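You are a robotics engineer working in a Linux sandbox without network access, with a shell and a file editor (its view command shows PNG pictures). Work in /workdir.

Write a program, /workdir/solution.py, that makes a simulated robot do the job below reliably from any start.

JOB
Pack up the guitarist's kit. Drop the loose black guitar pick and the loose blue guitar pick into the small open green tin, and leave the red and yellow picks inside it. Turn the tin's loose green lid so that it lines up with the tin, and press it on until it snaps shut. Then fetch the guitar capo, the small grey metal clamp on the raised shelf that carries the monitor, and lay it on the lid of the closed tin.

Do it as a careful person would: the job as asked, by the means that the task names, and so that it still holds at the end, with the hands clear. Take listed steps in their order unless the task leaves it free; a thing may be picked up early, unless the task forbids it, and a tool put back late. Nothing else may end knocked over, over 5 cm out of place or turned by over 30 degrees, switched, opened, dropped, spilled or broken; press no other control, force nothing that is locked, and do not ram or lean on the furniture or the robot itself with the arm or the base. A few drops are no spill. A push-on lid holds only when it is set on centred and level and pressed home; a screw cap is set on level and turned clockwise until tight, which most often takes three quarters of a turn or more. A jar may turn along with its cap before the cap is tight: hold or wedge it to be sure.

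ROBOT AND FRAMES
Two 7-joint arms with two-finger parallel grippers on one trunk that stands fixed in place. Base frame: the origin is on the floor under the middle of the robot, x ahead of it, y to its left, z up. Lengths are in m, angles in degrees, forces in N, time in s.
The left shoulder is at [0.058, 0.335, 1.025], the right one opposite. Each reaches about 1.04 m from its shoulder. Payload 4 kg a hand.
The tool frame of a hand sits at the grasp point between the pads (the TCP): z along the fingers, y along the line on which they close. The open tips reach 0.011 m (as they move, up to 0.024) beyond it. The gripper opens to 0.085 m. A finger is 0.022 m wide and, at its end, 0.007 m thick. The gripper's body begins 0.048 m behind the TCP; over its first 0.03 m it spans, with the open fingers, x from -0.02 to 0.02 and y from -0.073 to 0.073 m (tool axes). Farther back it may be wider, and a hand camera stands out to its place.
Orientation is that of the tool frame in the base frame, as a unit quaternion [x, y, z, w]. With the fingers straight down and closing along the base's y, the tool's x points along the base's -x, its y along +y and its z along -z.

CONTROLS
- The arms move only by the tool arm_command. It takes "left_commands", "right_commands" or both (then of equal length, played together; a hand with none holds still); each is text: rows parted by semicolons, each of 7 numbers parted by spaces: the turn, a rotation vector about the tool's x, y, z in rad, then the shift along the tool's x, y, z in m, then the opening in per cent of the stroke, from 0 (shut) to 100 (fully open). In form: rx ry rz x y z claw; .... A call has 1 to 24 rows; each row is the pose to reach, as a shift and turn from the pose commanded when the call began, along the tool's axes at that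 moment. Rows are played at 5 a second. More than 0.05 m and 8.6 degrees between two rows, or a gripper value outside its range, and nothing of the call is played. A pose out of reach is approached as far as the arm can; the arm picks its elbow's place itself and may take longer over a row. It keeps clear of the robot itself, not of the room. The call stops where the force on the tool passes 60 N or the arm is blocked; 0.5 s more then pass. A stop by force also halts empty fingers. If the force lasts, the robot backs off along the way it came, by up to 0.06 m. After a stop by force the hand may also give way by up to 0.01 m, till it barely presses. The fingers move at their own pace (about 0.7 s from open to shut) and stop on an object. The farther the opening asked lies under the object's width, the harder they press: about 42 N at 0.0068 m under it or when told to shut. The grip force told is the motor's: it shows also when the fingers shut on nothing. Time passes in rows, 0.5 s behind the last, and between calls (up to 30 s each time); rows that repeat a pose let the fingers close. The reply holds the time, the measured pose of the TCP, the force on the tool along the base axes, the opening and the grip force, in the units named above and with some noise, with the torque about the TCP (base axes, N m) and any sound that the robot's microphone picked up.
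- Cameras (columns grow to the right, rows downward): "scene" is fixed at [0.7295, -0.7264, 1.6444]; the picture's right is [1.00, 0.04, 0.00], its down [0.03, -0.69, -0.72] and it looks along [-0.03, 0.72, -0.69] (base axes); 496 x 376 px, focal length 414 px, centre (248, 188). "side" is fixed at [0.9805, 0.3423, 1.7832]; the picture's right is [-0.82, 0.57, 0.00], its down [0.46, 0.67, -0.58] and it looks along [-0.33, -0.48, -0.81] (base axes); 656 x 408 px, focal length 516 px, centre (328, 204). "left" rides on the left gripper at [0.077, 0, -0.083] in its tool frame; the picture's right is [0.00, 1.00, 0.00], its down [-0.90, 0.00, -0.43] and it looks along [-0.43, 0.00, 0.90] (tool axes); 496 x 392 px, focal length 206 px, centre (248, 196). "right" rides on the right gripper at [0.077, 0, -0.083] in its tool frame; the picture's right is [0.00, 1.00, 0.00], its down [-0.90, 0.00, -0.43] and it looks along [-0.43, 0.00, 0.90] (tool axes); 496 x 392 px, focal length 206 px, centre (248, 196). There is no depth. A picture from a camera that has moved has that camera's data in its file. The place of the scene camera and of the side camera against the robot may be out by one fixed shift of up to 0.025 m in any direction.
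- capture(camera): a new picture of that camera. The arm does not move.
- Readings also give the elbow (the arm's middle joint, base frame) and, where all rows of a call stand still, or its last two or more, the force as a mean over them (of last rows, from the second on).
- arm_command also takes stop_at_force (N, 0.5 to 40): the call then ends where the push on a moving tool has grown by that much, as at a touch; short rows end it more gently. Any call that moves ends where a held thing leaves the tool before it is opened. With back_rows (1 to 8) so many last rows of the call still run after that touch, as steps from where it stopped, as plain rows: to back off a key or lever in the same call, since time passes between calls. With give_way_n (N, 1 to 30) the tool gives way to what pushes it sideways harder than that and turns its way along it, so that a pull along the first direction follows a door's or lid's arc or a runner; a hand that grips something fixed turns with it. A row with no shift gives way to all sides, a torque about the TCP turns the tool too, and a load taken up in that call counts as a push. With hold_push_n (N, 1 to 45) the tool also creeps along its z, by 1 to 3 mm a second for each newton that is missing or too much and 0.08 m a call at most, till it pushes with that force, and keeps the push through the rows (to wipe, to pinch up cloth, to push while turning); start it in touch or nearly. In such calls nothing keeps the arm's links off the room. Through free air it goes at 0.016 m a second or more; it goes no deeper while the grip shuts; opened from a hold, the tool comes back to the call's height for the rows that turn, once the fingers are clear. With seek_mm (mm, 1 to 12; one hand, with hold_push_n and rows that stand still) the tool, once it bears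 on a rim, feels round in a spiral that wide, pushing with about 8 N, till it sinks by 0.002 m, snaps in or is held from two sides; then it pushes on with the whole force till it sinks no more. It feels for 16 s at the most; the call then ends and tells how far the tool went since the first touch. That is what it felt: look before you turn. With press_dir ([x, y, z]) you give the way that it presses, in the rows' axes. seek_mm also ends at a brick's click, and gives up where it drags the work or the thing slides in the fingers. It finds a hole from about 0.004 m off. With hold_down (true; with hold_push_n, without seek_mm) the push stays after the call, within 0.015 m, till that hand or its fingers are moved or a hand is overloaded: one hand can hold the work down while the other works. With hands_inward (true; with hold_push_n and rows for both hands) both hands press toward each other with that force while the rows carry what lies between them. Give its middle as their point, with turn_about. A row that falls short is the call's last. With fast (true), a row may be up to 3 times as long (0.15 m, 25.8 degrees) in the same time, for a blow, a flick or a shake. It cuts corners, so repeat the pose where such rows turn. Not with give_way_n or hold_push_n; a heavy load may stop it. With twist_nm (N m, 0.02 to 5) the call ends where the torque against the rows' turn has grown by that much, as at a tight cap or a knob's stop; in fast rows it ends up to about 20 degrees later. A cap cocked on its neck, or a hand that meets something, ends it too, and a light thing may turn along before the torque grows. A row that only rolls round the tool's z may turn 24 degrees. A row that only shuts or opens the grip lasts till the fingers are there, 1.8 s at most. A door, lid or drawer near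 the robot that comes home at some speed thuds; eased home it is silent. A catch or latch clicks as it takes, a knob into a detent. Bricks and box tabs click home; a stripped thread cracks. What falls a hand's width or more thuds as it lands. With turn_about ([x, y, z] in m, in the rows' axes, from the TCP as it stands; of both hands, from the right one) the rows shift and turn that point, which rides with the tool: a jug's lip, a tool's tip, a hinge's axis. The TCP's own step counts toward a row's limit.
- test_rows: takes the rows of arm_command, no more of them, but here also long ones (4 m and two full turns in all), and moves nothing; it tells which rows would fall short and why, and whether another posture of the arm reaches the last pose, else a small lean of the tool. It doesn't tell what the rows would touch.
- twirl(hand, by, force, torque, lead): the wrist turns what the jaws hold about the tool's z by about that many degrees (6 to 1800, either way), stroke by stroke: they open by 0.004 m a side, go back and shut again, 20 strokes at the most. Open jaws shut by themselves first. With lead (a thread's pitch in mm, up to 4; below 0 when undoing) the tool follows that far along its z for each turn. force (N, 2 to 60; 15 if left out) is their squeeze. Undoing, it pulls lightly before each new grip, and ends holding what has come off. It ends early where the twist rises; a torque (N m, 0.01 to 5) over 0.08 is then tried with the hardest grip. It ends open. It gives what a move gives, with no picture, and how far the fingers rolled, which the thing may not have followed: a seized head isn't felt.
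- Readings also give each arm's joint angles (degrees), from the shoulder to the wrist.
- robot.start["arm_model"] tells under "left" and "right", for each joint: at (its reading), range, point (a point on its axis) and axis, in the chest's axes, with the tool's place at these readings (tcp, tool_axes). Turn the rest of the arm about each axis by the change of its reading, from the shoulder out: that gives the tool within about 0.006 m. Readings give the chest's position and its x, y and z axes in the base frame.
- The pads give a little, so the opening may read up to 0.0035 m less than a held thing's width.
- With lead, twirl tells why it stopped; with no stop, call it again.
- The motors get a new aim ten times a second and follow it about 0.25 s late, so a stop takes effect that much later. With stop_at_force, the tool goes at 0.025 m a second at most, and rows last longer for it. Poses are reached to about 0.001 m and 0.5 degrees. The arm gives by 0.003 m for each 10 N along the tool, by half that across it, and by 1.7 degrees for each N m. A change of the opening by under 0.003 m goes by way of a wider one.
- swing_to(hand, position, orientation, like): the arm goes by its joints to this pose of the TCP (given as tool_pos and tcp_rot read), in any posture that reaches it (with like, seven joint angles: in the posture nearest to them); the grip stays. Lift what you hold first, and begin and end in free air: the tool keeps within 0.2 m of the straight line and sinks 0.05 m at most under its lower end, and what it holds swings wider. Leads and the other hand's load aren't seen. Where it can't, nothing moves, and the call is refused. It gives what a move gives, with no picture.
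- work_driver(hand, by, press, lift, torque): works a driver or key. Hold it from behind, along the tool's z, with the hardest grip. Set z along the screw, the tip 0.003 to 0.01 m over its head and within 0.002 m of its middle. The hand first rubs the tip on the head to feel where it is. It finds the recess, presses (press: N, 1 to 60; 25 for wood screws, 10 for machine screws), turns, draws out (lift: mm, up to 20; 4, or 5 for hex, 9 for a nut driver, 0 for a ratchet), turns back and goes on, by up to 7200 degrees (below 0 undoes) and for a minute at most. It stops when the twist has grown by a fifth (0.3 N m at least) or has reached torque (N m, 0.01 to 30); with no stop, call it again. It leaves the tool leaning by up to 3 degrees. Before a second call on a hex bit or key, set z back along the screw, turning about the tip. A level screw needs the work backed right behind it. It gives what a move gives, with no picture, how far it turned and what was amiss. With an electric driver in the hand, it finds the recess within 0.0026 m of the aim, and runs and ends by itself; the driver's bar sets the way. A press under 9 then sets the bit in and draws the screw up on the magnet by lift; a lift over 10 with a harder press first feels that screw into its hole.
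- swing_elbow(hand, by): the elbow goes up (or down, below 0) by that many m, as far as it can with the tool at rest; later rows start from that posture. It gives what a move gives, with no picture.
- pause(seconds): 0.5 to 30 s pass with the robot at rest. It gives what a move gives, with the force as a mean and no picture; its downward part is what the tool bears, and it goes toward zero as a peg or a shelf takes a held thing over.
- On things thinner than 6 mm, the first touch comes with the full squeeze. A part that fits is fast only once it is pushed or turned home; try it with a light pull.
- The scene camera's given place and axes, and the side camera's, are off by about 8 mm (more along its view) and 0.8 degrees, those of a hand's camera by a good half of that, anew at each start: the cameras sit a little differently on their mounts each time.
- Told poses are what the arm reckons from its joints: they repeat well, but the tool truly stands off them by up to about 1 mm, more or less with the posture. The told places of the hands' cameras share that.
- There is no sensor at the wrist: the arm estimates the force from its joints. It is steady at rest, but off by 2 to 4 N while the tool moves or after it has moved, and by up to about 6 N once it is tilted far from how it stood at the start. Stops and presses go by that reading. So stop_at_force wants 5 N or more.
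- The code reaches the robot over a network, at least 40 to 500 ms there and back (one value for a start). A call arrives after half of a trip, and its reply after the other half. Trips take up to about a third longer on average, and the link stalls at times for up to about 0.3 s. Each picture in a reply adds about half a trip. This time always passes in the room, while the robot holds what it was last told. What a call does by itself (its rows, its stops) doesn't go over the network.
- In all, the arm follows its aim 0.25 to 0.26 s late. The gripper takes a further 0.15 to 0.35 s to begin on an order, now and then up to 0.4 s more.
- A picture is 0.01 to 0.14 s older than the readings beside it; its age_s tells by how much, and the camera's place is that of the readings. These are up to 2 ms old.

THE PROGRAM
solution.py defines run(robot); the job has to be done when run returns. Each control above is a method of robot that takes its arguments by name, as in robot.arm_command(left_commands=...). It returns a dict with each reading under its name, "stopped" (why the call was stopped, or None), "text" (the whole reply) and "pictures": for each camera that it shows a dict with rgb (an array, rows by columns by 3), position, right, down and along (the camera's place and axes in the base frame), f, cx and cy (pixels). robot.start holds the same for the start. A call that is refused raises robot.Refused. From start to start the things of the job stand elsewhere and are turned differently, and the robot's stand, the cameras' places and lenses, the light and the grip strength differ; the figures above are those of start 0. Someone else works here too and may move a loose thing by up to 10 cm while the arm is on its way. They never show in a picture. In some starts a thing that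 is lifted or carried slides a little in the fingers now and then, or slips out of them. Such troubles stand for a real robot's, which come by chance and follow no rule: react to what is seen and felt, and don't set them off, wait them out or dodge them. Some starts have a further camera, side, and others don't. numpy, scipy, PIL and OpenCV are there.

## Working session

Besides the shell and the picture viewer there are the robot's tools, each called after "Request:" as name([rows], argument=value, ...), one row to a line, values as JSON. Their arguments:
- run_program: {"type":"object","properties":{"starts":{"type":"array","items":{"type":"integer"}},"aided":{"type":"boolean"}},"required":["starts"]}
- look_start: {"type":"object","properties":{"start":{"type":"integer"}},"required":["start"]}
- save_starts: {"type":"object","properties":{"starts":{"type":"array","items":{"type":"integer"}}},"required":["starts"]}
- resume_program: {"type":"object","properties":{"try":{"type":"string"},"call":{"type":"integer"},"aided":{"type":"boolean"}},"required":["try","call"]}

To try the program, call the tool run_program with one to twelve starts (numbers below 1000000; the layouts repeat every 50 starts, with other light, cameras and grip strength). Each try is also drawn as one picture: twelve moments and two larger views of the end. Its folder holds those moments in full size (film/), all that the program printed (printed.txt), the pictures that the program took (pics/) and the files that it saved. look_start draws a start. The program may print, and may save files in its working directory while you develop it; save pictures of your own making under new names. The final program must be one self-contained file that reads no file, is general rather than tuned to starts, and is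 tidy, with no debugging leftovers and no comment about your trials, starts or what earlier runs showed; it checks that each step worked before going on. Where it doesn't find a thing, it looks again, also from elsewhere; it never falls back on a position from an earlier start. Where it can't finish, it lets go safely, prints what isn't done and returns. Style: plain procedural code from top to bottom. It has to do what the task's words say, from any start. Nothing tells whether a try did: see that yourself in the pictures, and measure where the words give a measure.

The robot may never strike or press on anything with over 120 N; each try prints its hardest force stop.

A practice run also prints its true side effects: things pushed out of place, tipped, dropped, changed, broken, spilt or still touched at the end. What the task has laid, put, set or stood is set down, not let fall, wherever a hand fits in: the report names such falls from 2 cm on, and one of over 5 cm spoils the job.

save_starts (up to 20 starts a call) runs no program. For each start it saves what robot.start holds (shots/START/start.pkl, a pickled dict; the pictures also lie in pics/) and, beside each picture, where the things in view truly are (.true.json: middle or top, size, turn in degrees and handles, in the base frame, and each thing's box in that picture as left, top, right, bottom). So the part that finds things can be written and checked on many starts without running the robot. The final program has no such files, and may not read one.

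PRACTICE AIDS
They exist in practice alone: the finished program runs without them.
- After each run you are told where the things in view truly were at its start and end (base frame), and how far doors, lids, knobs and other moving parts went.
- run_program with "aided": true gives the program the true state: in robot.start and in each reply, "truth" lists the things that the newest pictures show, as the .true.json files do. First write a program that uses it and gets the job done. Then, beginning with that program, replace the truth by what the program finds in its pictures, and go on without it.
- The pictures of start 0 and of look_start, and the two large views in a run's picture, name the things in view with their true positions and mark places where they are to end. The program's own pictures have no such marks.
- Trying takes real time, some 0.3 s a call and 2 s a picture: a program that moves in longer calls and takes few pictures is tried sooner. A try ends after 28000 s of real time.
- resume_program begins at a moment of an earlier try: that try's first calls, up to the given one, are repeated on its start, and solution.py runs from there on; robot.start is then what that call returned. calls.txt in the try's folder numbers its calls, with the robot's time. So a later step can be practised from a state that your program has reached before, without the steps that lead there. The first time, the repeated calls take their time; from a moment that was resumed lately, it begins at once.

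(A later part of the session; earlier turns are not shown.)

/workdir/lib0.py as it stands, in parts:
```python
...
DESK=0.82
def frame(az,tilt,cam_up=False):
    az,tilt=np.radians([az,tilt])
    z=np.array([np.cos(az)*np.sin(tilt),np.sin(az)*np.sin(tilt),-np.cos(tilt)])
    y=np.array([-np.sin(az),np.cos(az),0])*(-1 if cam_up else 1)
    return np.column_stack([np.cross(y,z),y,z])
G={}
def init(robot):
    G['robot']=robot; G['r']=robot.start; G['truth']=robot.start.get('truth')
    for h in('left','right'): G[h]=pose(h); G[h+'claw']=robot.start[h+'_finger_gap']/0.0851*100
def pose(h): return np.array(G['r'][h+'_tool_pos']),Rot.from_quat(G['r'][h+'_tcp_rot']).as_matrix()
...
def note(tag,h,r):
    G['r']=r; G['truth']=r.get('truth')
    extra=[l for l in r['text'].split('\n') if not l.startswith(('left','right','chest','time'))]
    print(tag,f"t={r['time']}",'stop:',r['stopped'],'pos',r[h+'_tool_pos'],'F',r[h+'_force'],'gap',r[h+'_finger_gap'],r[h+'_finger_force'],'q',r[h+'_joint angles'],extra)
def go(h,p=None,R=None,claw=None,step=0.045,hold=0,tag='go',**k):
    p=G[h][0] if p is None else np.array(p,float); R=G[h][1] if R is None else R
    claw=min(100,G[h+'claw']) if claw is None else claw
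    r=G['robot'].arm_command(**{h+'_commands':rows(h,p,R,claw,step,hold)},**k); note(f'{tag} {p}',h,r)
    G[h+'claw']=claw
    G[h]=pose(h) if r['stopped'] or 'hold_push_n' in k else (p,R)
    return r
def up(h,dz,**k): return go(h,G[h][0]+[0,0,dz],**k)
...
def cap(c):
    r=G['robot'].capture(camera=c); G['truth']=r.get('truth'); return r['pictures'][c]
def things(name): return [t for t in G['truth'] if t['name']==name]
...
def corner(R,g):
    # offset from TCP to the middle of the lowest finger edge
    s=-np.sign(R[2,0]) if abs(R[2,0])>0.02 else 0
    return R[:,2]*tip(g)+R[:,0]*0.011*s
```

View /workdir/v/a.png

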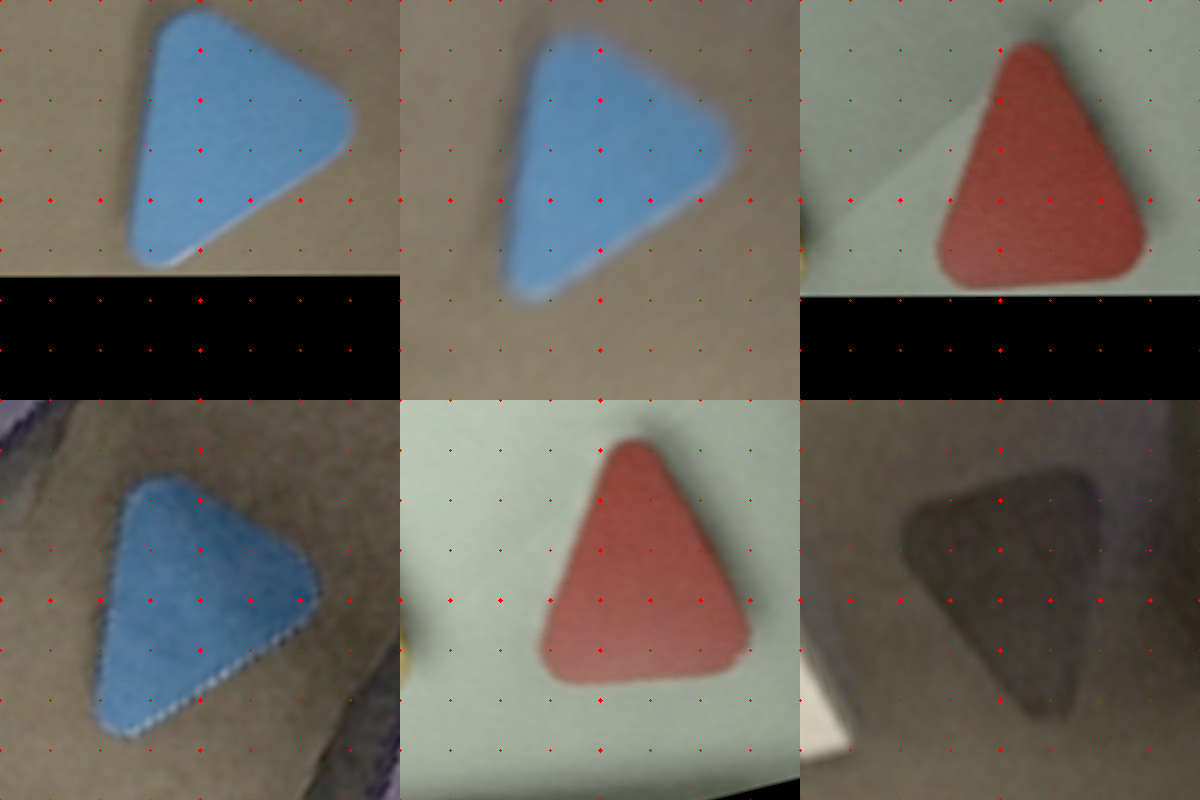

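Request:
run_program(starts=[0], aided=true)

```text
start 0: the program ran to its end; ended at 155 s after 131 calls; force stops 0; side effects: none; picture: runs/005_start0/film.png
truly, at the start (base frame, m): guitar pick middle [0.654, 0.042, 0.821], turned -76.0 degrees; pick tin middle [0.542, 0.092, 0.83], turned 4.0 degrees; guitar pick middle [0.542, 0.0, 0.821], turned -122.0 degrees; guitar capo middle [0.988, -0.308, 0.987], turned -93.0 degrees; tin lid middle [0.63, 0.2, 0.824], turned -90.0 degrees; guitar pick middle [0.542, 0.111, 0.825], turned 94.0 degrees; guitar pick middle [0.545, 0.075, 0.825], turned 94.0 degrees
truly, at the end (base frame, m): guitar pick middle [0.654, 0.042, 0.821], turned -76.0 degrees; pick tin middle [0.542, 0.092, 0.83], turned 4.0 degrees; guitar pick middle [0.542, 0.0, 0.821], turned -122.0 degrees; guitar capo middle [0.988, -0.308, 0.987], turned -93.0 degrees; tin lid middle [0.63, 0.2, 0.824], turned -90.0 degrees; guitar pick middle [0.545, 0.075, 0.825], turned 94.0 degrees; guitar pick middle [0.542, 0.111, 0.825], turned 94.0 degrees; ctrl key middle [0.71, -0.128, 0.827], slid to -0.0 (shut 0.0, open 0.002); shift key middle [0.728, -0.135, 0.827], slid to -0.0 (shut 0.0, open 0.002); caps key middle [0.747, -0.131, 0.827], slid to -0.0 (shut 0.0, open 0.002); fn key middle [0.71, -0.153, 0.827], slid to -0.0 (shut 0.0, open 0.002); tab key middle [0.765, -0.128, 0.827], slid to -0.0 (shut 0.0, open 0.002); grave key middle [0.783, -0.124, 0.827], slid to -0.0 (shut 0.0, open 0.002); letter a key middle [0.747, -0.156, 0.827], slid to -0.0 (shut 0.0, open 0.002); letter z key middle [0.728, -0.165, 0.827], slid to -0.0 (shut 0.0, open 0.002); alt key middle [0.71, -0.176, 0.827], slid to -0.0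 (shut 0.0, open 0.002)
truly, parts that move: ctrl key slides from 0 (shut) to 2 (open) mm: -0 at the start, -0 to -0 on the way, -0 at the end; shift key slides from 0 (shut) to 2 (open) mm: -0 at the start, -0 to -0 on the way, -0 at the end; caps key slides from 0 (shut) to 2 (open) mm: -0 at the start, -0 to -0 on the way, -0 at the end; fn key slides from 0 (shut) to 2 (open) mm: -0 at the start, -0 to -0 on the way, -0 at the end; tab key slides from 0 (shut) to 2 (open) mm: -0 at the start, -0 to -0 on the way, -0 at the end; grave key slides from 0 (shut) to 2 (open) mm: -0 at the start, -0 to -0 on the way, -0 at the end; letter z key slides from 0 (shut) to 2 (open) mm: -0 at the start, -0 to -0 on the way, -0 at the end; letter a key slides from 0 (shut) to 2 (open) mm: -0 at the start, -0 to -0 on the way, -0 at the end
.044  0.8486] t=138.9 stop: None pos [0.6336, 0.0486, 0.8855] F [-0.3, 0.4, 0.9] gap 0.0355 0.0 q [-17.2, 81.8, -100.4, 90.1, 94.0, 72.8, 155.2] []
go [0.6535 0.044  0.8986] t=139.9 stop: None pos [0.6335, 0.0484, 0.9354] F [0.2, 0.5, 1.1] gap 0.0355 0.0 q [-16.4, 77.7, -103.9, 86.8, 89.8, 76.5, 157.1] []
===== 0 0.026 0 0 -76.0 {'name': 'guitar pick', 'centre': [0.654, 0.042, 0.821], 'size': [0.022, 0.026, 0.001], 'yaw': -76.0, 'tilt': 0, 'foot_top_z': [0.82, 0.821]}
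go [0.654  0.042  0.8832] t=142.0 stop: None pos [0.6352, 0.0475, 0.9196] F [-0.3, 2.1, 1.1] gap 0.0344 0.0 q [6.7, 75.4, -98.1, 46.6, 84.6, 105.8, 175.4] []
go [0.654  0.042  0.8482] t=142.9 stop: None pos [0.6349, 0.0472, 0.8848] F [1.0, 1.4, 0.0] gap 0.0344 0.1 q [5.4, 77.9, -96.5, 50.3, 84.6, 102.6, 173.5] []
touch [0.654  0.042  0.8372] t=144.7 stop: None pos [0.6352, 0.0472, 0.8736] F [-0.3, 0.5, -0.6] gap 0.0344 0.0 q [5.2, 79.2, -97.2, 51.1, 85.9, 102.3, 173.1] []
shut [0.654  0.042  0.8379] t=146.7 stop: None pos [0.6351, 0.0469, 0.8749] F [0.3, 1.6, 0.6] gap 0.0 29.6 q [5.2, 79.1, -97.2, 51.0, 85.8, 102.4, 173.1] []
   held {'name': 'guitar pick', 'centre': [0.654, 0.042, 0.821], 'size': [0.022, 0.026, 0.001], 'yaw': -76.0, 'tilt': 0, 'foot_top_z': [0.82, 0.821]}
go [0.654  0.042  0.8579] t=148.4 stop: None pos [0.6346, 0.0469, 0.8941] F [0.6, -0.2, -0.4] gap 0.0 29.4 q [5.7, 77.3, -97.1, 49.4, 84.7, 103.6, 173.9] []
   lifted {'name': 'guitar pick', 'centre': [0.654, 0.042, 0.821], 'size': [0.022, 0.026, 0.001], 'yaw': -76.0, 'tilt': 0, 'foot_top_z': [0.82, 0.821]}
go [0.654  0.122  0.8579] t=149.5 stop: None pos [0.5999, 0.1197, 0.8945] F [-0.6, 0.6, 0.9] gap 0.0 29.7 q [-7.4, 75.9, -97.3, 68.4, 79.4, 101.6, 167.5] []
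go [0.654  0.042  0.8579] t=150.6 stop: None pos [0.6354, 0.0478, 0.8942] F [1.3, 0.4, -0.5] gap 0.0 29.9 q [5.8, 76.2, -94.1, 48.8, 82.0, 102.4, 174.5] []
   moved {'name': 'guitar pick', 'centre': [0.654, 0.042, 0.821], 'size': [0.022, 0.026, 0.001], 'yaw': -76.0, 'tilt': 0, 'foot_top_z': [0.82, 0.821]}
go [0.654  0.042  0.8462] t=151.5 stop: None pos [0.6349, 0.0473, 0.8826] F [1.4, -0.1, 0.7] gap 0.0 29.9 q [5.2, 77.0, -93.7, 50.5, 82.1, 101.1, 173.7] []
go [0.654  0.042  0.8462] t=153.3 stop: None pos [0.6348, 0.0474, 0.8827] F [0.2, 0.5, 0.2] gap 0.036 0.1 q [5.2, 77.0, -93.7, 50.5, 82.1, 101.1, 173.7] []
go [0.654  0.042  0.8962] t=154.7 stop: None pos [0.6346, 0.0478, 0.9288] F [-0.3, 0.6, 0.2] gap 0.036 0.1 q [7.6, 76.8, -104.5, 45.7, 90.2, 109.5, 175.1] []
```

```bash
cd /workdir; cat > e2.py <<'E'
def near(c): 
    ts=things('guitar pick'); t=min(ts,key=lambda t:np.linalg.norm(np.array(t['centre'][:2])-c[:2])); return {k:t[k] for k in('centre','yaw','tilt','foot_top_z')}
def run(robot):
    init(robot)
    h='left'; c=np.array([0.654,0.042])
    go(h,[0.62,0.05,0.95],frame(30,0),45)
    for ang,width,under,pre,tilt in [(0,0.025,0.002,0,0),(0,0.025,0.004,0,0),(0,0.025,0.003,0.001,0),(68,0.020,0.002,0,0),(68,0.020,0.004,0,0),(90,0.021,0.003,0,0),(0,0.025,0.003,0,15),(0,0.025,0.003,0,30),(0,0.025,0.003,0.001,30),(0,0.026,0.026,0,0)]:
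        cap(h); t=near(c); c=np.array(t['centre'])
        az=(t['yaw']+ang+10)%180-10
        print('=====',ang,under,pre,tilt,az,t)
        R=frame(az,tilt if az<60 else -tilt)
        p=np.array([c[0],c[1],DESK])-corner(R,0.034)
        go(h,p+[0,0,0.04],R,40)
        go(h,p+[0,0,0.005],R,40)
        go(h,p+[0,0,-0.006],R,40,step=0.002,stop_at_force=5,tag='touch')
        up(h,0.0007-pre,claw=(width-under)/0.00085,hold=3,tag='shut')
        print('   held',near(c))
        r=up(h,0.02,step=0.005,tag='lift'); print('   lifted',near(c)); cap(h)
        go(h,G[h][0]+[0,0.08,0]);go(h,G[h][0]-[0,0.08,0]); cap(h);print('   moved',near(c))
        go(h,p+[0,0,0.003]); go(h,claw=42,hold=2); up(h,0.05)
E
cat lib0.py e2.py > solution.py; cat > log.sh <<'E'
sed -e 's/stopped in row [0-9]* ([a-z]* hand): the force on the tool changed[^"]*tool got/TOUCH/g; s/ q \[[^]]*\]//' runs/$1/printed.txt | cut -c1-${2:-220}
E
```

```text
(no output)
```

Request:
run_program(starts=[0], aided=true)

```text
start 0: the program ran to its end; ended at 158 s after 131 calls; force stops 0; side effects: none; picture: runs/006_start0/film.png
truly, at the start (base frame, m): guitar pick middle [0.654, 0.042, 0.821], turned -76.0 degrees; pick tin middle [0.542, 0.092, 0.83], turned 4.0 degrees; guitar pick middle [0.542, 0.0, 0.821], turned -122.0 degrees; guitar capo middle [0.988, -0.308, 0.987], turned -93.0 degrees; tin lid middle [0.63, 0.2, 0.824], turned -90.0 degrees; guitar pick middle [0.542, 0.111, 0.825], turned 94.0 degrees; guitar pick middle [0.545, 0.075, 0.825], turned 94.0 degrees
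truly, at the end (base frame, m): guitar pick middle [0.662, 0.039, 0.821], turned -73.0 degrees; pick tin middle [0.542, 0.092, 0.83], turned 4.0 degrees; guitar pick middle [0.542, 0.0, 0.821], turned -122.0 degrees; guitar capo middle [0.988, -0.308, 0.987], turned -93.0 degrees; tin lid middle [0.63, 0.2, 0.824], turned -90.0 degrees; guitar pick middle [0.545, 0.075, 0.825], turned 94.0 degrees; guitar pick middle [0.542, 0.111, 0.825], turned 94.0 degrees; ctrl key middle [0.71, -0.128, 0.827], slid to -0.0 (shut 0.0, open 0.002); shift key middle [0.728, -0.135, 0.827], slid to -0.0 (shut 0.0, open 0.002); caps key middle [0.747, -0.131, 0.827], slid to -0.0 (shut 0.0, open 0.002); tab key middle [0.765, -0.128, 0.827], slid to -0.0 (shut 0.0, open 0.002); fn key middle [0.71, -0.153, 0.827], slid to -0.0 (shut 0.0, open 0.002); grave key middle [0.783, -0.124, 0.827], slid to -0.0 (shut 0.0, open 0.002); letter a key middle [0.747, -0.156, 0.827], slid to -0.0 (shut 0.0, open 0.002); letter z key middle [0.728, -0.165, 0.827], slid to -0.0 (shut 0.0, open 0.002); letter q key middle [0.765, -0.151, 0.827], slid to -0.0 (shut 0.0, open 0.002)
truly, parts that move: ctrl key slides from 0 (shut) to 2 (open) mm: -0 at the start, -0 to -0 on the way, -0 at the end; shift key slides from 0 (shut) to 2 (open) mm: -0 at the start, -0 to -0 on the way, -0 at the end; caps key slides from 0 (shut) to 2 (open) mm: -0 at the start, -0 to -0 on the way, -0 at the end; fn key slides from 0 (shut) to 2 (open) mm: -0 at the start, -0 to -0 on the way, -0 at the end; tab key slides from 0 (shut) to 2 (open) mm: -0 at the start, -0 to -0 on the way, -0 at the end; grave key slides from 0 (shut) to 2 (open) mm: -0 at the start, -0 to -0 on the way, -0 at the end; letter z key slides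 from 0 (shut) to 2 (open) mm: -0 at the start, -0 to -0 on the way, -0 at the end; letter a key slides from 0 (shut) to 2 (open) mm: -0 at the start, -0 to -0 on the way, -0 at the end
8.7, 75.2, -5.0, 42.6, 58.6] []
===== 0 0.026 0 0 108.0 {'centre': [0.657, 0.037, 0.821], 'yaw': -72.0, 'tilt': 0, 'foot_top_z': [0.82, 0.821]}
go [0.657  0.037  0.8832] t=143.2 stop: None pos [0.6559, 0.0375, 0.883] F [0.6, 0.6, 0.3] gap 0.0336 0.1 q [22.6, 58.0, -10.9, 43.0, 9.6, 79.5, 41.8] []
go [0.657  0.037  0.8482] t=144.8 stop: None pos [0.6571, 0.0369, 0.8489] F [-0.5, 0.8, -0.8] gap 0.0336 0.1 q [22.5, 59.8, -10.8, 45.7, 9.8, 75.1, 41.5] []
touch [0.657  0.037  0.8372] t=146.7 stop: stopped in row 6 (left hand): the force on the tool changed by as much as was asked; the commanded pose now lies on the row's line, as far along as the tool got pos [0.6569, 0.0373, 0.8431] F [0.3, 1.6, 3.1] gap 0.0339 0.5 q [22.5, 60.1, -10.7, 46.1, 9.8, 74.5, 41.5] ["stopped in row 6 (left hand): the force on the tool changed by as much as was asked; the commanded pose now lies on the row's line, as far along as the tool got"]
shut [0.6569 0.0373 0.8438] t=148.9 stop: None pos [0.657, 0.0371, 0.8449] F [-0.5, -0.1, 2.6] gap 0.0 31.6 q [22.5, 60.0, -10.7, 45.9, 9.8, 74.7, 41.5] []
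   held {'centre': [0.662, 0.039, 0.821], 'yaw': -73.0, 'tilt': 0, 'foot_top_z': [0.82, 0.821]}
lift [0.6569 0.0373 0.8638] t=150.1 stop: stopped in row 4 (left hand): the held thing left the tool; the commanded pose is now the measured one pos [0.6572, 0.0373, 0.8501] F [-0.2, 0.1, 2.3] gap 0.0 33.9 q [22.5, 59.7, -10.8, 45.5, 9.7, 75.4, 41.6] ['stopped in row 4 (left hand): the held thing left the tool; the commanded pose is now the measured one']
   lifted {'centre': [0.662, 0.039, 0.821], 'yaw': -73.0, 'tilt': 0, 'foot_top_z': [0.82, 0.821]}
go [0.6572 0.1173 0.8501] t=152.1 stop: None pos [0.6566, 0.1175, 0.849] F [0.1, 0.9, 0.3] gap 0.0 33.7 q [14.9, 54.6, -11.3, 57.0, 10.0, 69.1, 46.9] []
go [0.6572 0.0373 0.8501] t=153.8 stop: None pos [0.6563, 0.039, 0.8498] F [0.5, 0.2, 0.2] gap 0.0 34.3 q [22.3, 59.5, -10.8, 46.2, 9.8, 75.0, 41.6] []
   moved {'centre': [0.662, 0.039, 0.821], 'yaw': -73.0, 'tilt': 0, 'foot_top_z': [0.82, 0.821]}
go [0.657  0.037  0.8462] t=155.6 stop: None pos [0.6565, 0.038, 0.8452] F [0.5, 1.1, 0.7] gap 0.0 33.7 q [22.4, 59.8, -10.8, 46.2, 9.8, 74.6, 41.5] []
go [0.657  0.037  0.8462] t=157.2 stop: None pos [0.6563, 0.037, 0.8452] F [0.2, 0.9, 1.3] gap 0.036 0.1 q [22.5, 59.9, -10.8, 46.0, 9.8, 74.7, 41.5] []
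go [0.657  0.037  0.8962] t=158.2 stop: None pos [0.656, 0.0374, 0.8958] F [-0.4, 0.5, 0.2] gap 0.036 0.1 q [22.7, 57.7, -11.0, 41.4, 9.5, 81.5, 42.0] []
```

```bash
cd /workdir; sh log.sh 006_start0 | grep -v '^go'
```

```text
===== 0 0.002 0 0 104.0 {'centre': [0.654, 0.042, 0.821], 'yaw': -76.0, 'tilt': 0, 'foot_top_z': [0.82, 0.821]}
touch [0.654  0.042  0.8372] t=9.2 stop: TOUCH pos [0.6537, 0.0423, 0.843] F [0.1, -0.4, 2.0] gap 0.0339 0.2 ["TOUCH"]
shut [0.6537 0.0423 0.8437] t=11.2 stop: None pos [0.6538, 0.0417, 0.8447] F [-0.9, -1.4, 3.8] gap 0.0232 0.6 []
   held {'centre': [0.655, 0.042, 0.821], 'yaw': -76.0, 'tilt': 3, 'foot_top_z': [0.82, 0.822]}
lift [0.6537 0.0423 0.8637] t=12.8 stop: None pos [0.6528, 0.042, 0.8638] F [-0.6, -0.1, 0.5] gap 0.0227 0.0 []
   lifted {'centre': [0.655, 0.042, 0.821], 'yaw': -76.0, 'tilt': 0, 'foot_top_z': [0.82, 0.821]}
   moved {'centre': [0.655, 0.042, 0.821], 'yaw': -76.0, 'tilt': 0, 'foot_top_z': [0.82, 0.821]}
===== 0 0.004 0 0 103.0 {'centre': [0.655, 0.042, 0.821], 'yaw': -77.0, 'tilt': 0, 'foot_top_z': [0.82, 0.821]}
touch [0.655  0.042  0.8372] t=25.6 stop: TOUCH pos [0.6549, 0.0426, 0.8432] F [0.8, 0.7, 1.2] gap 0.0344 0.2 ["TOUCH"]
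shut [0.6549 0.0426 0.8439] t=27.6 stop: None pos [0.655, 0.041, 0.8449] F [-1.0, 0.8, 1.2] gap 0.0203 0.0 []
   held {'centre': [0.658, 0.042, 0.821], 'yaw': -77.0, 'tilt': 0, 'foot_top_z': [0.82, 0.821]}
lift [0.6549 0.0426 0.8639] t=29.2 stop: None pos [0.6545, 0.0418, 0.864] F [-0.8, -0.4, -0.5] gap 0.0203 0.1 []
   lifted {'centre': [0.657, 0.043, 0.821], 'yaw': -77.0, 'tilt': 0, 'foot_top_z': [0.82, 0.821]}
   moved {'centre': [0.657, 0.043, 0.821], 'yaw': -77.0, 'tilt': 0, 'foot_top_z': [0.82, 0.821]}
===== 0 0.003 0.001 0 103.0 {'centre': [0.658, 0.043, 0.821], 'yaw': -77.0, 'tilt': 0, 'foot_top_z': [0.82, 0.821]}
touch [0.658  0.043  0.8372] t=41.2 stop: TOUCH pos [0.6584, 0.0429, 0.8431] F [0.5, 1.0, -0.6] gap 0.0344 0.3 ["TOUCH"]
shut [0.6584 0.0429 0.8428] t=43.0 stop: None pos [0.6583, 0.0425, 0.8446] F [0.1, 1.4, 2.9] gap 0.0216 0.6 []
   held {'centre': [0.66, 0.043, 0.821], 'yaw': -77.0, 'tilt': 2, 'foot_top_z': [0.82, 0.822]}
lift [0.6584 0.0429 0.8628] t=44.7 stop: None pos [0.6578, 0.0428, 0.8626] F [-0.3, 0.6, 0.2] gap 0.0216 0.1 []
   lifted {'centre': [0.659, 0.043, 0.821], 'yaw': -77.0, 'tilt': 0, 'foot_top_z': [0.82, 0.821]}
   moved {'centre': [0.659, 0.043, 0.821], 'yaw': -77.0, 'tilt': 0, 'foot_top_z': [0.82, 0.821]}
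===== 68 0.002 0 0 -8.0 {'centre': [0.659, 0.043, 0.821], 'yaw': -76.0, 'tilt': 0, 'foot_top_z': [0.82, 0.821]}
touch [0.659  0.043  0.8372] t=57.0 stop: TOUCH pos [0.6587, 0.0425, 0.843] F [-0.3, -0.6, 1.3] gap 0.0336 0.3 ["TOUCH"]
shut [0.6587 0.0425 0.8437] t=58.8 stop: None pos [0.6586, 0.0423, 0.8451] F [0.2, 0.6, 1.4] gap 0.0176 0.0 []
   held {'centre': [0.658, 0.04, 0.821], 'yaw': -74.0, 'tilt': 0, 'foot_top_z': [0.82, 0.821]}
lift [0.6587 0.0425 0.8637] t=60.4 stop: None pos [0.6584, 0.0425, 0.8639] F [0.3, 0.6, 0.0] gap 0.0176 0.0 []
   lifted {'centre': [0.658, 0.04, 0.821], 'yaw': -74.0, 'tilt': 0, 'foot_top_z': [0.82, 0.821]}
   moved {'centre': [0.658, 0.04, 0.821], 'yaw': -74.0, 'tilt': 0, 'foot_top_z': [0.82, 0.821]}
===== 68 0.004 0 0 -6.0 {'centre': [0.658, 0.04, 0.821], 'yaw': -74.0, 'tilt': 0, 'foot_top_z': [0.82, 0.821]}
touch [0.658  0.04   0.8372] t=71.1 stop: TOUCH pos [0.6579, 0.0402, 0.8432] F [-0.6, 0.7, -0.5] gap 0.0339 0.2 ["TOUCH"]
shut [0.6579 0.0402 0.8439] t=73.3 stop: None pos [0.6586, 0.0398, 0.8449] F [-0.6, 1.4, 3.1] gap 0.016 0.0 []
   held {'centre': [0.658, 0.039, 0.821], 'yaw': -72.0, 'tilt': 0, 'foot_top_z': [0.82, 0.821]}
lift [0.6579 0.0402 0.8639] t=74.9 stop: None pos [0.6579, 0.0399, 0.8636] F [-1.0, 0.3, 0.0] gap 0.016 0.0 []
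   lifted {'centre': [0.657, 0.039, 0.821], 'yaw': -72.0, 'tilt': 0, 'foot_top_z': [0.82, 0.821]}
   moved {'centre': [0.657, 0.039, 0.821], 'yaw': -72.0, 'tilt': 0, 'foot_top_z': [0.82, 0.821]}
===== 90 0.003 0 0 18.0 {'centre': [0.657, 0.039, 0.821], 'yaw': -72.0, 'tilt': 0, 'foot_top_z': [0.82, 0.821]}
touch [0.657  0.039  0.8372] t=85.6 stop: TOUCH pos [0.6571, 0.0388, 0.8431] F [-0.1, 1.2, 2.2] gap 0.0339 0.1 ["TOUCH"]
shut [0.6571 0.0388 0.8438] t=87.4 stop: None pos [0.6574, 0.0388, 0.8451] F [0.3, 0.6, 2.7] gap 0.0179 0.1 []
   held {'centre': [0.658, 0.038, 0.821], 'yaw': -72.0, 'tilt': 0, 'foot_top_z': [0.82, 0.821]}
lift [0.6571 0.0388 0.8638] t=89.0 stop: None pos [0.6568, 0.0391, 0.8646] F [-0.6, 0.5, 0.6] gap 0.0179 0.1 []
   lifted {'centre': [0.657, 0.038, 0.821], 'yaw': -72.0, 'tilt': 0, 'foot_top_z': [0.82, 0.821]}
   moved {'centre': [0.657, 0.038, 0.821], 'yaw': -72.0, 'tilt': 0, 'foot_top_z': [0.82, 0.821]}
===== 0 0.003 0 15 108.0 {'centre': [0.658, 0.038, 0.821], 'yaw': -72.0, 'tilt': 0, 'foot_top_z': [0.82, 0.821]}
touch [0.6594 0.0336 0.8393] t=102.5 stop: TOUCH pos [0.6596, 0.0339, 0.8453] F [-0.2, -0.7, 1.6] gap 0.0339 0.1 ["TOUCH"]
shut [0.6596 0.0339 0.846 ] t=104.3 stop: None pos [0.6591, 0.0342, 0.8459] F [0.0, 0.1, 2.5] gap 0.0248 7.7 []
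   held {'centre': [0.658, 0.038, 0.821], 'yaw': -72.0, 'tilt': 0, 'foot_top_z': [0.82, 0.821]}
lift [0.6596 0.0339 0.866 ] t=105.9 stop: None pos [0.6588, 0.0337, 0.8662] F [0.6, 0.5, -0.1] gap 0.0248 7.8 []
   lifted {'centre': [0.657, 0.038, 0.841], 'yaw': -72.0, 'tilt': 0, 'foot_top_z': [0.84, 0.842]}
   moved {'centre': [0.658, 0.037, 0.84], 'yaw': -72.0, 'tilt': 0, 'foot_top_z': [0.84, 0.841]}
===== 0 0.003 0 30 108.0 {'centre': [0.657, 0.037, 0.821], 'yaw': -72.0, 'tilt': 0, 'foot_top_z': [0.82, 0.821]}
touch [0.6564 0.039  0.8396] t=116.4 stop: TOUCH pos [0.6561, 0.039, 0.8457] F [-0.6, 0.0, 1.8] gap 0.0339 0.1 ["TOUCH"]
shut [0.6561 0.039  0.8464] t=118.2 stop: None pos [0.6558, 0.0386, 0.8462] F [-0.9, -0.6, 1.4] gap 0.0248 8.7 []
   held {'centre': [0.656, 0.037, 0.821], 'yaw': -72.0, 'tilt': 0, 'foot_top_z': [0.82, 0.821]}
lift [0.6561 0.039  0.8664] t=119.8 stop: None pos [0.6555, 0.0391, 0.8665] F [-0.4, -0.3, 0.9] gap 0.0248 8.8 []
   lifted {'centre': [0.656, 0.037, 0.841], 'yaw': -72.0, 'tilt': 0, 'foot_top_z': [0.84, 0.842]}
   moved {'centre': [0.657, 0.039, 0.84], 'yaw': -72.0, 'tilt': 0, 'foot_top_z': [0.84, 0.841]}
===== 0 0.003 0.001 30 108.0 {'centre': [0.657, 0.037, 0.821], 'yaw': -72.0, 'tilt': 0, 'foot_top_z': [0.82, 0.821]}
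touch [0.6564 0.039  0.8396] t=131.8 stop: TOUCH pos [0.6567, 0.0387, 0.8457] F [0.1, -0.8, 0.7] gap 0.0344 0.1 ["TOUCH"]
shut [0.6567 0.0387 0.8454] t=133.6 stop: None pos [0.6561, 0.0387, 0.846] F [-0.1, -0.4, 1.9] gap 0.0248 10.7 []
   held {'centre': [0.657, 0.037, 0.821], 'yaw': -72.0, 'tilt': 0, 'foot_top_z': [0.82, 0.821]}
lift [0.6567 0.0387 0.8654] t=135.2 stop: None pos [0.6556, 0.0394, 0.8649] F [-0.6, 0.3, -0.3] gap 0.0248 11.3 []
   lifted {'centre': [0.656, 0.037, 0.839], 'yaw': -72.0, 'tilt': 0, 'foot_top_z': [0.839, 0.84]}
   moved {'centre': [0.657, 0.037, 0.839], 'yaw': -72.0, 'tilt': 0, 'foot_top_z': [0.838, 0.84]}
===== 0 0.026 0 0 108.0 {'centre': [0.657, 0.037, 0.821], 'yaw': -72.0, 'tilt': 0, 'foot_top_z': [0.82, 0.821]}
touch [0.657  0.037  0.8372] t=146.7 stop: TOUCH pos [0.6569, 0.0373, 0.8431] F [0.3, 1.6, 3.1] gap 0.0339 0.5 ["TOUCH"]
shut [0.6569 0.0373 0.8438] t=148.9 stop: None pos [0.657, 0.0371, 0.8449] F [-0.5, -0.1, 2.6] gap 0.0 31.6 []
   held {'centre': [0.662, 0.039, 0.821], 'yaw': -73.0, 'tilt': 0, 'foot_top_z': [0.82, 0.821]}
lift [0.6569 0.0373 0.8638] t=150.1 stop: stopped in row 4 (left hand): the held thing left the tool; the commanded pose is now the measured one pos [0.6572, 0.0373, 0.8501] F [-0.2, 0.1, 2.3] gap 0.0 33.9 ['stopped in r
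   lifted {'centre': [0.662, 0.039, 0.821], 'yaw': -73.0, 'tilt': 0, 'foot_top_z': [0.82, 0.821]}
   moved {'centre': [0.662, 0.039, 0.821], 'yaw': -73.0, 'tilt': 0, 'foot_top_z': [0.82, 0.821]}
```

```bash
cd /workdir; cat > e3.py <<'E'
def near(c): 
    ts=things('guitar pick'); t=min(ts,key=lambda t:np.linalg.norm(np.array(t['centre'][:2])-c[:2])); return {k:t[k] for k in('centre','yaw','tilt')}
def run(robot):
    init(robot)
    h='left'; c=np.array([0.654,0.042])
    go(h,[0.62,0.05,0.95],frame(30,0),45); cap(h)
    T=[(0,0,t,0,0.003,0) for t in (4,8,22,40)]
    T+=[(0,0,t,o,0.003,0) for t in (8,15,30) for o in (-0.004,-0.002,0.002,0.004)]
    T+=[(0,e,15,0,0.003,0) for e in (-8,8)]
    T+=[(0,0,0,0,0.003,p) for p in (0.002,0.0035)]
    T+=[(0,0,15,0,u,0.0005) for u in (0.005,0.008)]
    T+=[(-68,0,t,0,0.003,0) for t in (15,30)]
    for ang,err,tilt,off,under,pre in T:
        width=0.025 if ang==0 else 0.020
        t=near(c); c=np.array(t['centre'])
        az=(t['yaw']+ang+err+10)%180-10
        R=frame(az,tilt if az<60 else -tilt)
        lean=np.array([np.cos(np.radians(az)),np.sin(np.radians(az)),0])*(1 if az<60 else -1)
        p=np.array([c[0],c[1],DESK])-corner(R,0.034)+lean*off
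        go(h,p+[0,0,0.015],R,40)
        go(h,p+[0,0,0.003],R,40,step=0.006)
        go(h,p+[0,0,-0.006],R,40,step=0.002,stop_at_force=5,tag='touch')
        e=(pose(h)[0]-p)@lean
        r=up(h,0.0007-pre,claw=(width-under)/0.00085,hold=2,tag='shut')
        a=near(c)
        r2=up(h,0.015,step=0.005,tag='lift'); b=near(c)
        print('RES',ang,err,'tilt',tilt,'off',off,round(e,4),'under',under,'pre',pre,'az',az,'OK' if b['centre'][2]>0.83 else 'FAIL',r[h+'_finger_gap'],r[h+'_finger_force'],r2[h+'_finger_force'],t,a,b)
        go(h,p+[0,0,0.002]); go(h,claw=42,hold=1); up(h,0.015)
E
cat lib0.py e3.py > solution.py
```

```text
(no output)
```

Request:
run_program(starts=[0], aided=true)

```text
start 0: the program ran to its end; ended at 263 s after 194 calls; force stops 0; side effects: none; picture: runs/007_start0/film.png
truly, at the start (base frame, m): guitar pick middle [0.654, 0.042, 0.821], turned -76.0 degrees; pick tin middle [0.542, 0.092, 0.83], turned 4.0 degrees; guitar pick middle [0.542, 0.0, 0.821], turned -122.0 degrees; guitar capo middle [0.988, -0.308, 0.987], turned -93.0 degrees; tin lid middle [0.63, 0.2, 0.824], turned -90.0 degrees; guitar pick middle [0.542, 0.111, 0.825], turned 94.0 degrees; guitar pick middle [0.545, 0.075, 0.825], turned 94.0 degrees
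truly, at the end (base frame, m): guitar pick middle [0.619, 0.066, 0.821], turned -109.0 degrees; pick tin middle [0.542, 0.092, 0.83], turned 4.0 degrees; guitar pick middle [0.542, 0.0, 0.821], turned -122.0 degrees; guitar capo middle [0.988, -0.308, 0.987], turned -93.0 degrees; tin lid middle [0.63, 0.2, 0.824], turned -90.0 degrees; guitar pick middle [0.545, 0.075, 0.825], turned 94.0 degrees; guitar pick middle [0.542, 0.111, 0.825], turned 94.0 degrees; ctrl key middle [0.71, -0.128, 0.827], slid to -0.0 (shut 0.0, open 0.002); shift key middle [0.728, -0.135, 0.827], slid to -0.0 (shut 0.0, open 0.002); caps key middle [0.747, -0.131, 0.827], slid to -0.0 (shut 0.0, open 0.002); fn key middle [0.71, -0.153, 0.827], slid to -0.0 (shut 0.0, open 0.002); tab key middle [0.765, -0.128, 0.827], slid to -0.0 (shut 0.0, open 0.002); grave key middle [0.783, -0.124, 0.827], slid to -0.0 (shut 0.0, open 0.002); letter z key middle [0.728, -0.165, 0.827], slid to -0.0 (shut 0.0, open 0.002); letter a key middle [0.747, -0.156, 0.827], slid to -0.0 (shut 0.0, open 0.002); alt key middle [0.71, -0.176, 0.827], slid to -0.0 (shut 0.0, open 0.002)
truly, parts that move: ctrl key slides from 0 (shut) to 2 (open) mm: -0 at the start, -0 to -0 on the way, -0 at the end; shift key slides from 0 (shut) to 2 (open) mm: -0 at the start, -0 to -0 on the way, -0 at the end; caps key slides from 0 (shut) to 2 (open) mm: -0 at the start, -0 to -0 on the way, -0 at the end; fn key slides from 0 (shut) to 2 (open) mm: -0 at the start, -0 to -0 on the way, -0 at the end; tab key slides from 0 (shut) to 2 (open) mm: -0 at the start, -0 to -0 on the way, -0 at the end; grave key slides from 0 (shut) to 2 (open) mm: -0 at the start, -0 to -0 on the way, -0 at the end; letter z key slides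 from 0 (shut) to 2 (open) mm: -0 at the start, -0 to -0 on the way, -0 at the end; letter a key slides from 0 (shut) to 2 (open) mm: -0 at the start, -0 to -0 on the way, -0 at the end
.0173 1.0 0.2 {'centre': [0.619, 0.063, 0.821], 'yaw': -111.0, 'tilt': 0} {'centre': [0.619, 0.065, 0.821], 'yaw': -110.0, 'tilt': 0} {'centre': [0.619, 0.065, 0.821], 'yaw': -110.0, 'tilt': 0}
go [0.6236 0.0631 0.8473] t=250.0 stop: None pos [0.6232, 0.0626, 0.8474] F [0.9, 0.0, 1.6] gap 0.0173 0.0 q [12.9, 48.3, -29.6, 79.6, 40.1, 49.5, 122.6] []
go [0.6236 0.0631 0.8473] t=251.4 stop: None pos [0.6231, 0.0627, 0.8474] F [-0.4, -0.8, 1.0] gap 0.036 0.0 q [12.9, 48.3, -29.7, 79.6, 40.1, 49.6, 122.6] []
go [0.6236 0.0631 0.8623] t=252.2 stop: None pos [0.6228, 0.0628, 0.8618] F [0.6, 0.1, 1.6] gap 0.036 0.0 q [12.6, 47.3, -30.4, 78.8, 39.3, 51.3, 123.5] []
go [0.6169 0.0649 0.8606] t=253.8 stop: None pos [0.6169, 0.0647, 0.8602] F [-0.1, -0.1, 0.0] gap 0.0339 0.0 q [26.5, 39.6, -11.2, 96.2, 53.7, 30.0, 100.5] []
go [0.6169 0.0649 0.8486] t=255.0 stop: None pos [0.6165, 0.0642, 0.8484] F [0.1, -1.5, 0.5] gap 0.0339 0.1 q [27.4, 40.7, -9.9, 96.7, 55.0, 28.5, 98.6] []
touch [0.6169 0.0649 0.8396] t=256.7 stop: stopped in row 5 (left hand): the force on the tool changed by as much as was asked; the commanded pose now lies on the row's line, as far along as the tool got pos [0.6168, 0.0645, 0.8454] F [0.0, -0.3, 0.8] gap 0.0339 0.3 q [27.6, 41.0, -9.6, 96.8, 55.4, 28.2, 98.1] ["stopped in row 5 (left hand): the force on the tool changed by as much as was asked; the commanded pose now lies on the row's line, as far along as the tool got"]
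shut [0.6168 0.0645 0.8461] t=258.3 stop: None pos [0.6165, 0.0643, 0.8464] F [0.5, -0.9, 2.3] gap 0.0173 0.1 q [27.6, 40.9, -9.6, 96.8, 55.3, 28.3, 98.1] []
lift [0.6168 0.0645 0.8611] t=259.7 stop: None pos [0.6166, 0.0651, 0.8617] F [0.2, -0.5, -0.4] gap 0.0173 0.0 q [26.3, 39.5, -11.5, 96.2, 53.7, 30.2, 100.6] []
RES -68 0 tilt 30 off 0 -0.0001 under 0.003 pre 0 az 2.0 FAIL 0.0173 0.1 0.0 {'centre': [0.619, 0.065, 0.821], 'yaw': -110.0, 'tilt': 0} {'centre': [0.619, 0.066, 0.821], 'yaw': -109.0, 'tilt': 0} {'centre': [0.619, 0.066, 0.821], 'yaw': -109.0, 'tilt': 0}
go [0.6169 0.0649 0.8476] t=260.5 stop: None pos [0.6166, 0.065, 0.8473] F [-0.2, 0.1, 1.0] gap 0.0173 0.1 q [27.3, 40.7, -9.9, 96.8, 55.3, 28.4, 98.3] []
go [0.6169 0.0649 0.8476] t=261.9 stop: None pos [0.6165, 0.065, 0.8471] F [0.2, -0.5, 0.3] gap 0.036 0.1 q [27.3, 40.7, -9.9, 96.9, 55.4, 28.4, 98.3] []
go [0.6169 0.0649 0.8626] t=262.8 stop: None pos [0.6168, 0.0652, 0.8624] F [-0.8, -0.5, 0.9] gap 0.036 0.1 q [26.1, 39.5, -11.7, 96.1, 53.7, 30.4, 100.7] []
```

```bash
cd /workdir; sh log.sh 007_start0 400 | grep '^RES' | sed "s/'centre': //g; s/'yaw': //g; s/'tilt': //g"
```

```text
RES 0 0 tilt 4 off 0 -0.0005 under 0.003 pre 0 az 104.0 FAIL 0.0221 0.0 0.0 {[0.654, 0.042, 0.821], -76.0, 0} {[0.656, 0.041, 0.821], -74.0, 3} {[0.655, 0.042, 0.821], -74.0, 0}
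RES 0 0 tilt 8 off 0 0.0004 under 0.003 pre 0 az 106.0 FAIL 0.0216 0.1 0.0 {[0.656, 0.042, 0.821], -74.0, 0} {[0.652, 0.041, 0.821], -74.0, 0} {[0.652, 0.041, 0.821], -74.0, 0}
RES 0 0 tilt 22 off 0 0.0001 under 0.003 pre 0 az 106.0 OK 0.0248 9.2 9.5 {[0.652, 0.041, 0.821], -74.0, 0} {[0.652, 0.041, 0.821], -74.0, 0} {[0.652, 0.041, 0.836], -74.0, 0}
RES 0 0 tilt 40 off 0 -0.0 under 0.003 pre 0 az 106.0 OK 0.0248 8.6 8.2 {[0.651, 0.041, 0.821], -74.0, 0} {[0.651, 0.041, 0.821], -74.0, 0} {[0.651, 0.041, 0.836], -74.0, 0}
RES 0 0 tilt 8 off -0.004 0.0 under 0.003 pre 0 az 106.0 OK 0.0237 3.8 3.2 {[0.651, 0.04, 0.821], -74.0, 0} {[0.651, 0.04, 0.821], -72.0, 1} {[0.651, 0.04, 0.835], -72.0, 1}
RES 0 0 tilt 8 off -0.002 -0.0002 under 0.003 pre 0 az 108.0 OK 0.0248 7.9 7.4 {[0.651, 0.04, 0.821], -72.0, 0} {[0.651, 0.04, 0.821], -72.0, 1} {[0.652, 0.04, 0.836], -72.0, 1}
RES 0 0 tilt 8 off 0.002 -0.0001 under 0.003 pre 0 az 108.0 FAIL 0.0221 0.1 0.1 {[0.651, 0.04, 0.821], -72.0, 0} {[0.642, 0.057, 0.821], -124.0, 0} {[0.642, 0.057, 0.821], -124.0, 0}
RES 0 0 tilt 8 off 0.004 -0.0003 under 0.003 pre 0 az 56.0 FAIL 0.0221 0.1 0.0 {[0.642, 0.057, 0.821], -124.0, 0} {[0.64, 0.057, 0.821], -122.0, 0} {[0.64, 0.057, 0.821], -122.0, 0}
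RES 0 0 tilt 15 off -0.004 0.0001 under 0.003 pre 0 az 58.0 FAIL 0.0221 0.6 0.1 {[0.64, 0.057, 0.821], -122.0, 0} {[0.639, 0.058, 0.821], -123.0, 3} {[0.639, 0.058, 0.821], -123.0, 0}
RES 0 0 tilt 15 off -0.002 -0.0003 under 0.003 pre 0 az 57.0 FAIL 0.0216 0.1 0.0 {[0.638, 0.059, 0.821], -123.0, 0} {[0.637, 0.059, 0.821], -124.0, 4} {[0.636, 0.06, 0.821], -124.0, 0}
RES 0 0 tilt 15 off 0.002 0.0002 under 0.003 pre 0 az 56.0 FAIL 0.0224 0.1 0.0 {[0.636, 0.061, 0.821], -124.0, 0} {[0.634, 0.059, 0.821], -115.0, 0} {[0.634, 0.059, 0.821], -115.0, 0}
RES 0 0 tilt 15 off 0.004 0.0003 under 0.003 pre 0 az 65.0 FAIL 0.0221 0.1 0.1 {[0.634, 0.059, 0.821], -115.0, 0} {[0.632, 0.06, 0.821], -116.0, 0} {[0.632, 0.06, 0.821], -116.0, 0}
RES 0 0 tilt 30 off -0.004 0.0001 under 0.003 pre 0 az 64.0 FAIL 0.0211 0.1 0.0 {[0.632, 0.06, 0.821], -116.0, 0} {[0.63, 0.059, 0.821], -111.0, 0} {[0.63, 0.059, 0.821], -111.0, 0}
RES 0 0 tilt 30 off -0.002 -0.0002 under 0.003 pre 0 az 70.0 FAIL 0.02 1.0 0.1 {[0.63, 0.059, 0.821], -110.0, 0} {[0.628, 0.059, 0.821], -106.0, 6} {[0.627, 0.059, 0.821], -106.0, 0}
RES 0 0 tilt 30 off 0.002 -0.0001 under 0.003 pre 0 az 74.0 FAIL 0.0216 0.5 0.0 {[0.627, 0.059, 0.821], -106.0, 0} {[0.625, 0.06, 0.821], -108.0, 3} {[0.625, 0.06, 0.821], -108.0, 0}
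RES 0 0 tilt 30 off 0.004 -0.0003 under 0.003 pre 0 az 71.0 FAIL 0.0216 0.1 0.0 {[0.625, 0.06, 0.821], -109.0, 0} {[0.622, 0.062, 0.821], -110.0, 0} {[0.622, 0.062, 0.821], -110.0, 0}
RES 0 -8 tilt 15 off 0 -0.0004 under 0.003 pre 0 az 62.0 FAIL 0.0216 0.3 0.0 {[0.622, 0.062, 0.821], -110.0, 0} {[0.624, 0.06, 0.821], -109.0, 0} {[0.622, 0.061, 0.821], -109.0, 0}
RES 0 8 tilt 15 off 0 0.0002 under 0.003 pre 0 az 79.0 FAIL 0.0221 1.4 0.1 {[0.623, 0.061, 0.821], -109.0, 0} {[0.621, 0.062, 0.821], -110.0, 6} {[0.62, 0.062, 0.821], -110.0, 0}
RES 0 0 tilt 0 off 0 0.0001 under 0.003 pre 0.002 az 70.0 FAIL 0.0216 0.0 0.0 {[0.62, 0.062, 0.821], -110.0, 0} {[0.622, 0.062, 0.821], -110.0, 2} {[0.621, 0.062, 0.821], -110.0, 0}
RES 0 0 tilt 0 off 0 0.0005 under 0.003 pre 0.0035 az 70.0 FAIL 0.0221 0.8 0.1 {[0.622, 0.062, 0.821], -110.0, 0} {[0.624, 0.061, 0.821], -111.0, 1} {[0.622, 0.062, 0.821], -111.0, 0}
RES 0 0 tilt 15 off 0 -0.0005 under 0.005 pre 0.0005 az 69.0 FAIL 0.0184 0.1 0.0 {[0.624, 0.062, 0.821], -111.0, 0} {[0.622, 0.062, 0.821], -111.0, 0} {[0.622, 0.063, 0.821], -111.0, 0}
RES 0 0 tilt 15 off 0 0.0 under 0.008 pre 0.0005 az 69.0 FAIL 0.0173 0.1 0.1 {[0.622, 0.063, 0.821], -111.0, 0} {[0.619, 0.063, 0.821], -111.0, 0} {[0.619, 0.063, 0.821], -111.0, 0}
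RES -68 0 tilt 15 off 0 0.0006 under 0.003 pre 0 az 1.0 FAIL 0.0173 1.0 0.2 {[0.619, 0.063, 0.821], -111.0, 0} {[0.619, 0.065, 0.821], -110.0, 0} {[0.619, 0.065, 0.821], -110.0, 0}
RES -68 0 tilt 30 off 0 -0.0001 under 0.003 pre 0 az 2.0 FAIL 0.0173 0.1 0.0 {[0.619, 0.065, 0.821], -110.0, 0} {[0.619, 0.066, 0.821], -109.0, 0} {[0.619, 0.066, 0.821], -109.0, 0}
```

```bash
cd /workdir; cat > e4.py <<'E'
def near(c): 
    ts=things('guitar pick'); t=min(ts,key=lambda t:np.linalg.norm(np.array(t['centre'][:2])-c[:2])); return {k:t[k] for k in('centre','yaw','tilt')}
def run(robot):
    init(robot)
    h='left'; c=np.array([0.654,0.042])
    go(h,[0.62,0.05,0.95],frame(30,0),45); cap(h)
    T=[(t,a,p) for t in (0,15,30) for a in (25.0,24.2,23.4) for p in (0.0,0.001,0.003)]
    for tilt,ask,pre in T:
        t=near(c); c=np.array(t['centre'])
        az=(t['yaw']+10)%180-10
        R=frame(az,tilt if az<60 else -tilt)
        p=np.array([c[0],c[1],DESK])-corner(R,0.031)
        go(h,p+[0,0,0.003],R,36.5,step=0.02)
        go(h,p+[0,0,-0.006],R,36.5,step=0.002,stop_at_force=5,tag='touch')
        roll0=np.degrees(pose(h)[1][2,1]); z0=pose(h)[0][2]
        r=up(h,0.0003-pre,claw=ask/0.851,hold=2,tag='shut')
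        a=near(c); roll=np.degrees(pose(h)[1][2,1]); z=pose(h)[0][2]
        r2=up(h,0.012,step=0.006,tag='lift'); b=near(c)
        ok=b['centre'][2]>0.826
        print('RES tilt',tilt,'ask',ask,'pre',pre,'az',az,'OK' if ok else 'FAIL',r[h+'_finger_gap'],r[h+'_finger_force'],r2[h+'_finger_force'],'roll %.2f %.2f dz %.1f'%(roll0,roll,(z-z0)*1000),'Fz',r[h+'_force'][2],t,a,b)
        if ok: go(h,p+[0,0,0.002]); go(h,claw=42)
E
cat lib0.py e4.py > solution.py; sed -i 's/^    print(tag,/    if tag.split()[0] not in QUIET: print(tag,/; s/^G={}/G={}; QUIET=set()/' lib0.py; (cat lib0.py e4.py; echo "QUIET={'go','touch','shut','lift'}") > solution.py
```

```text
(no output)
```

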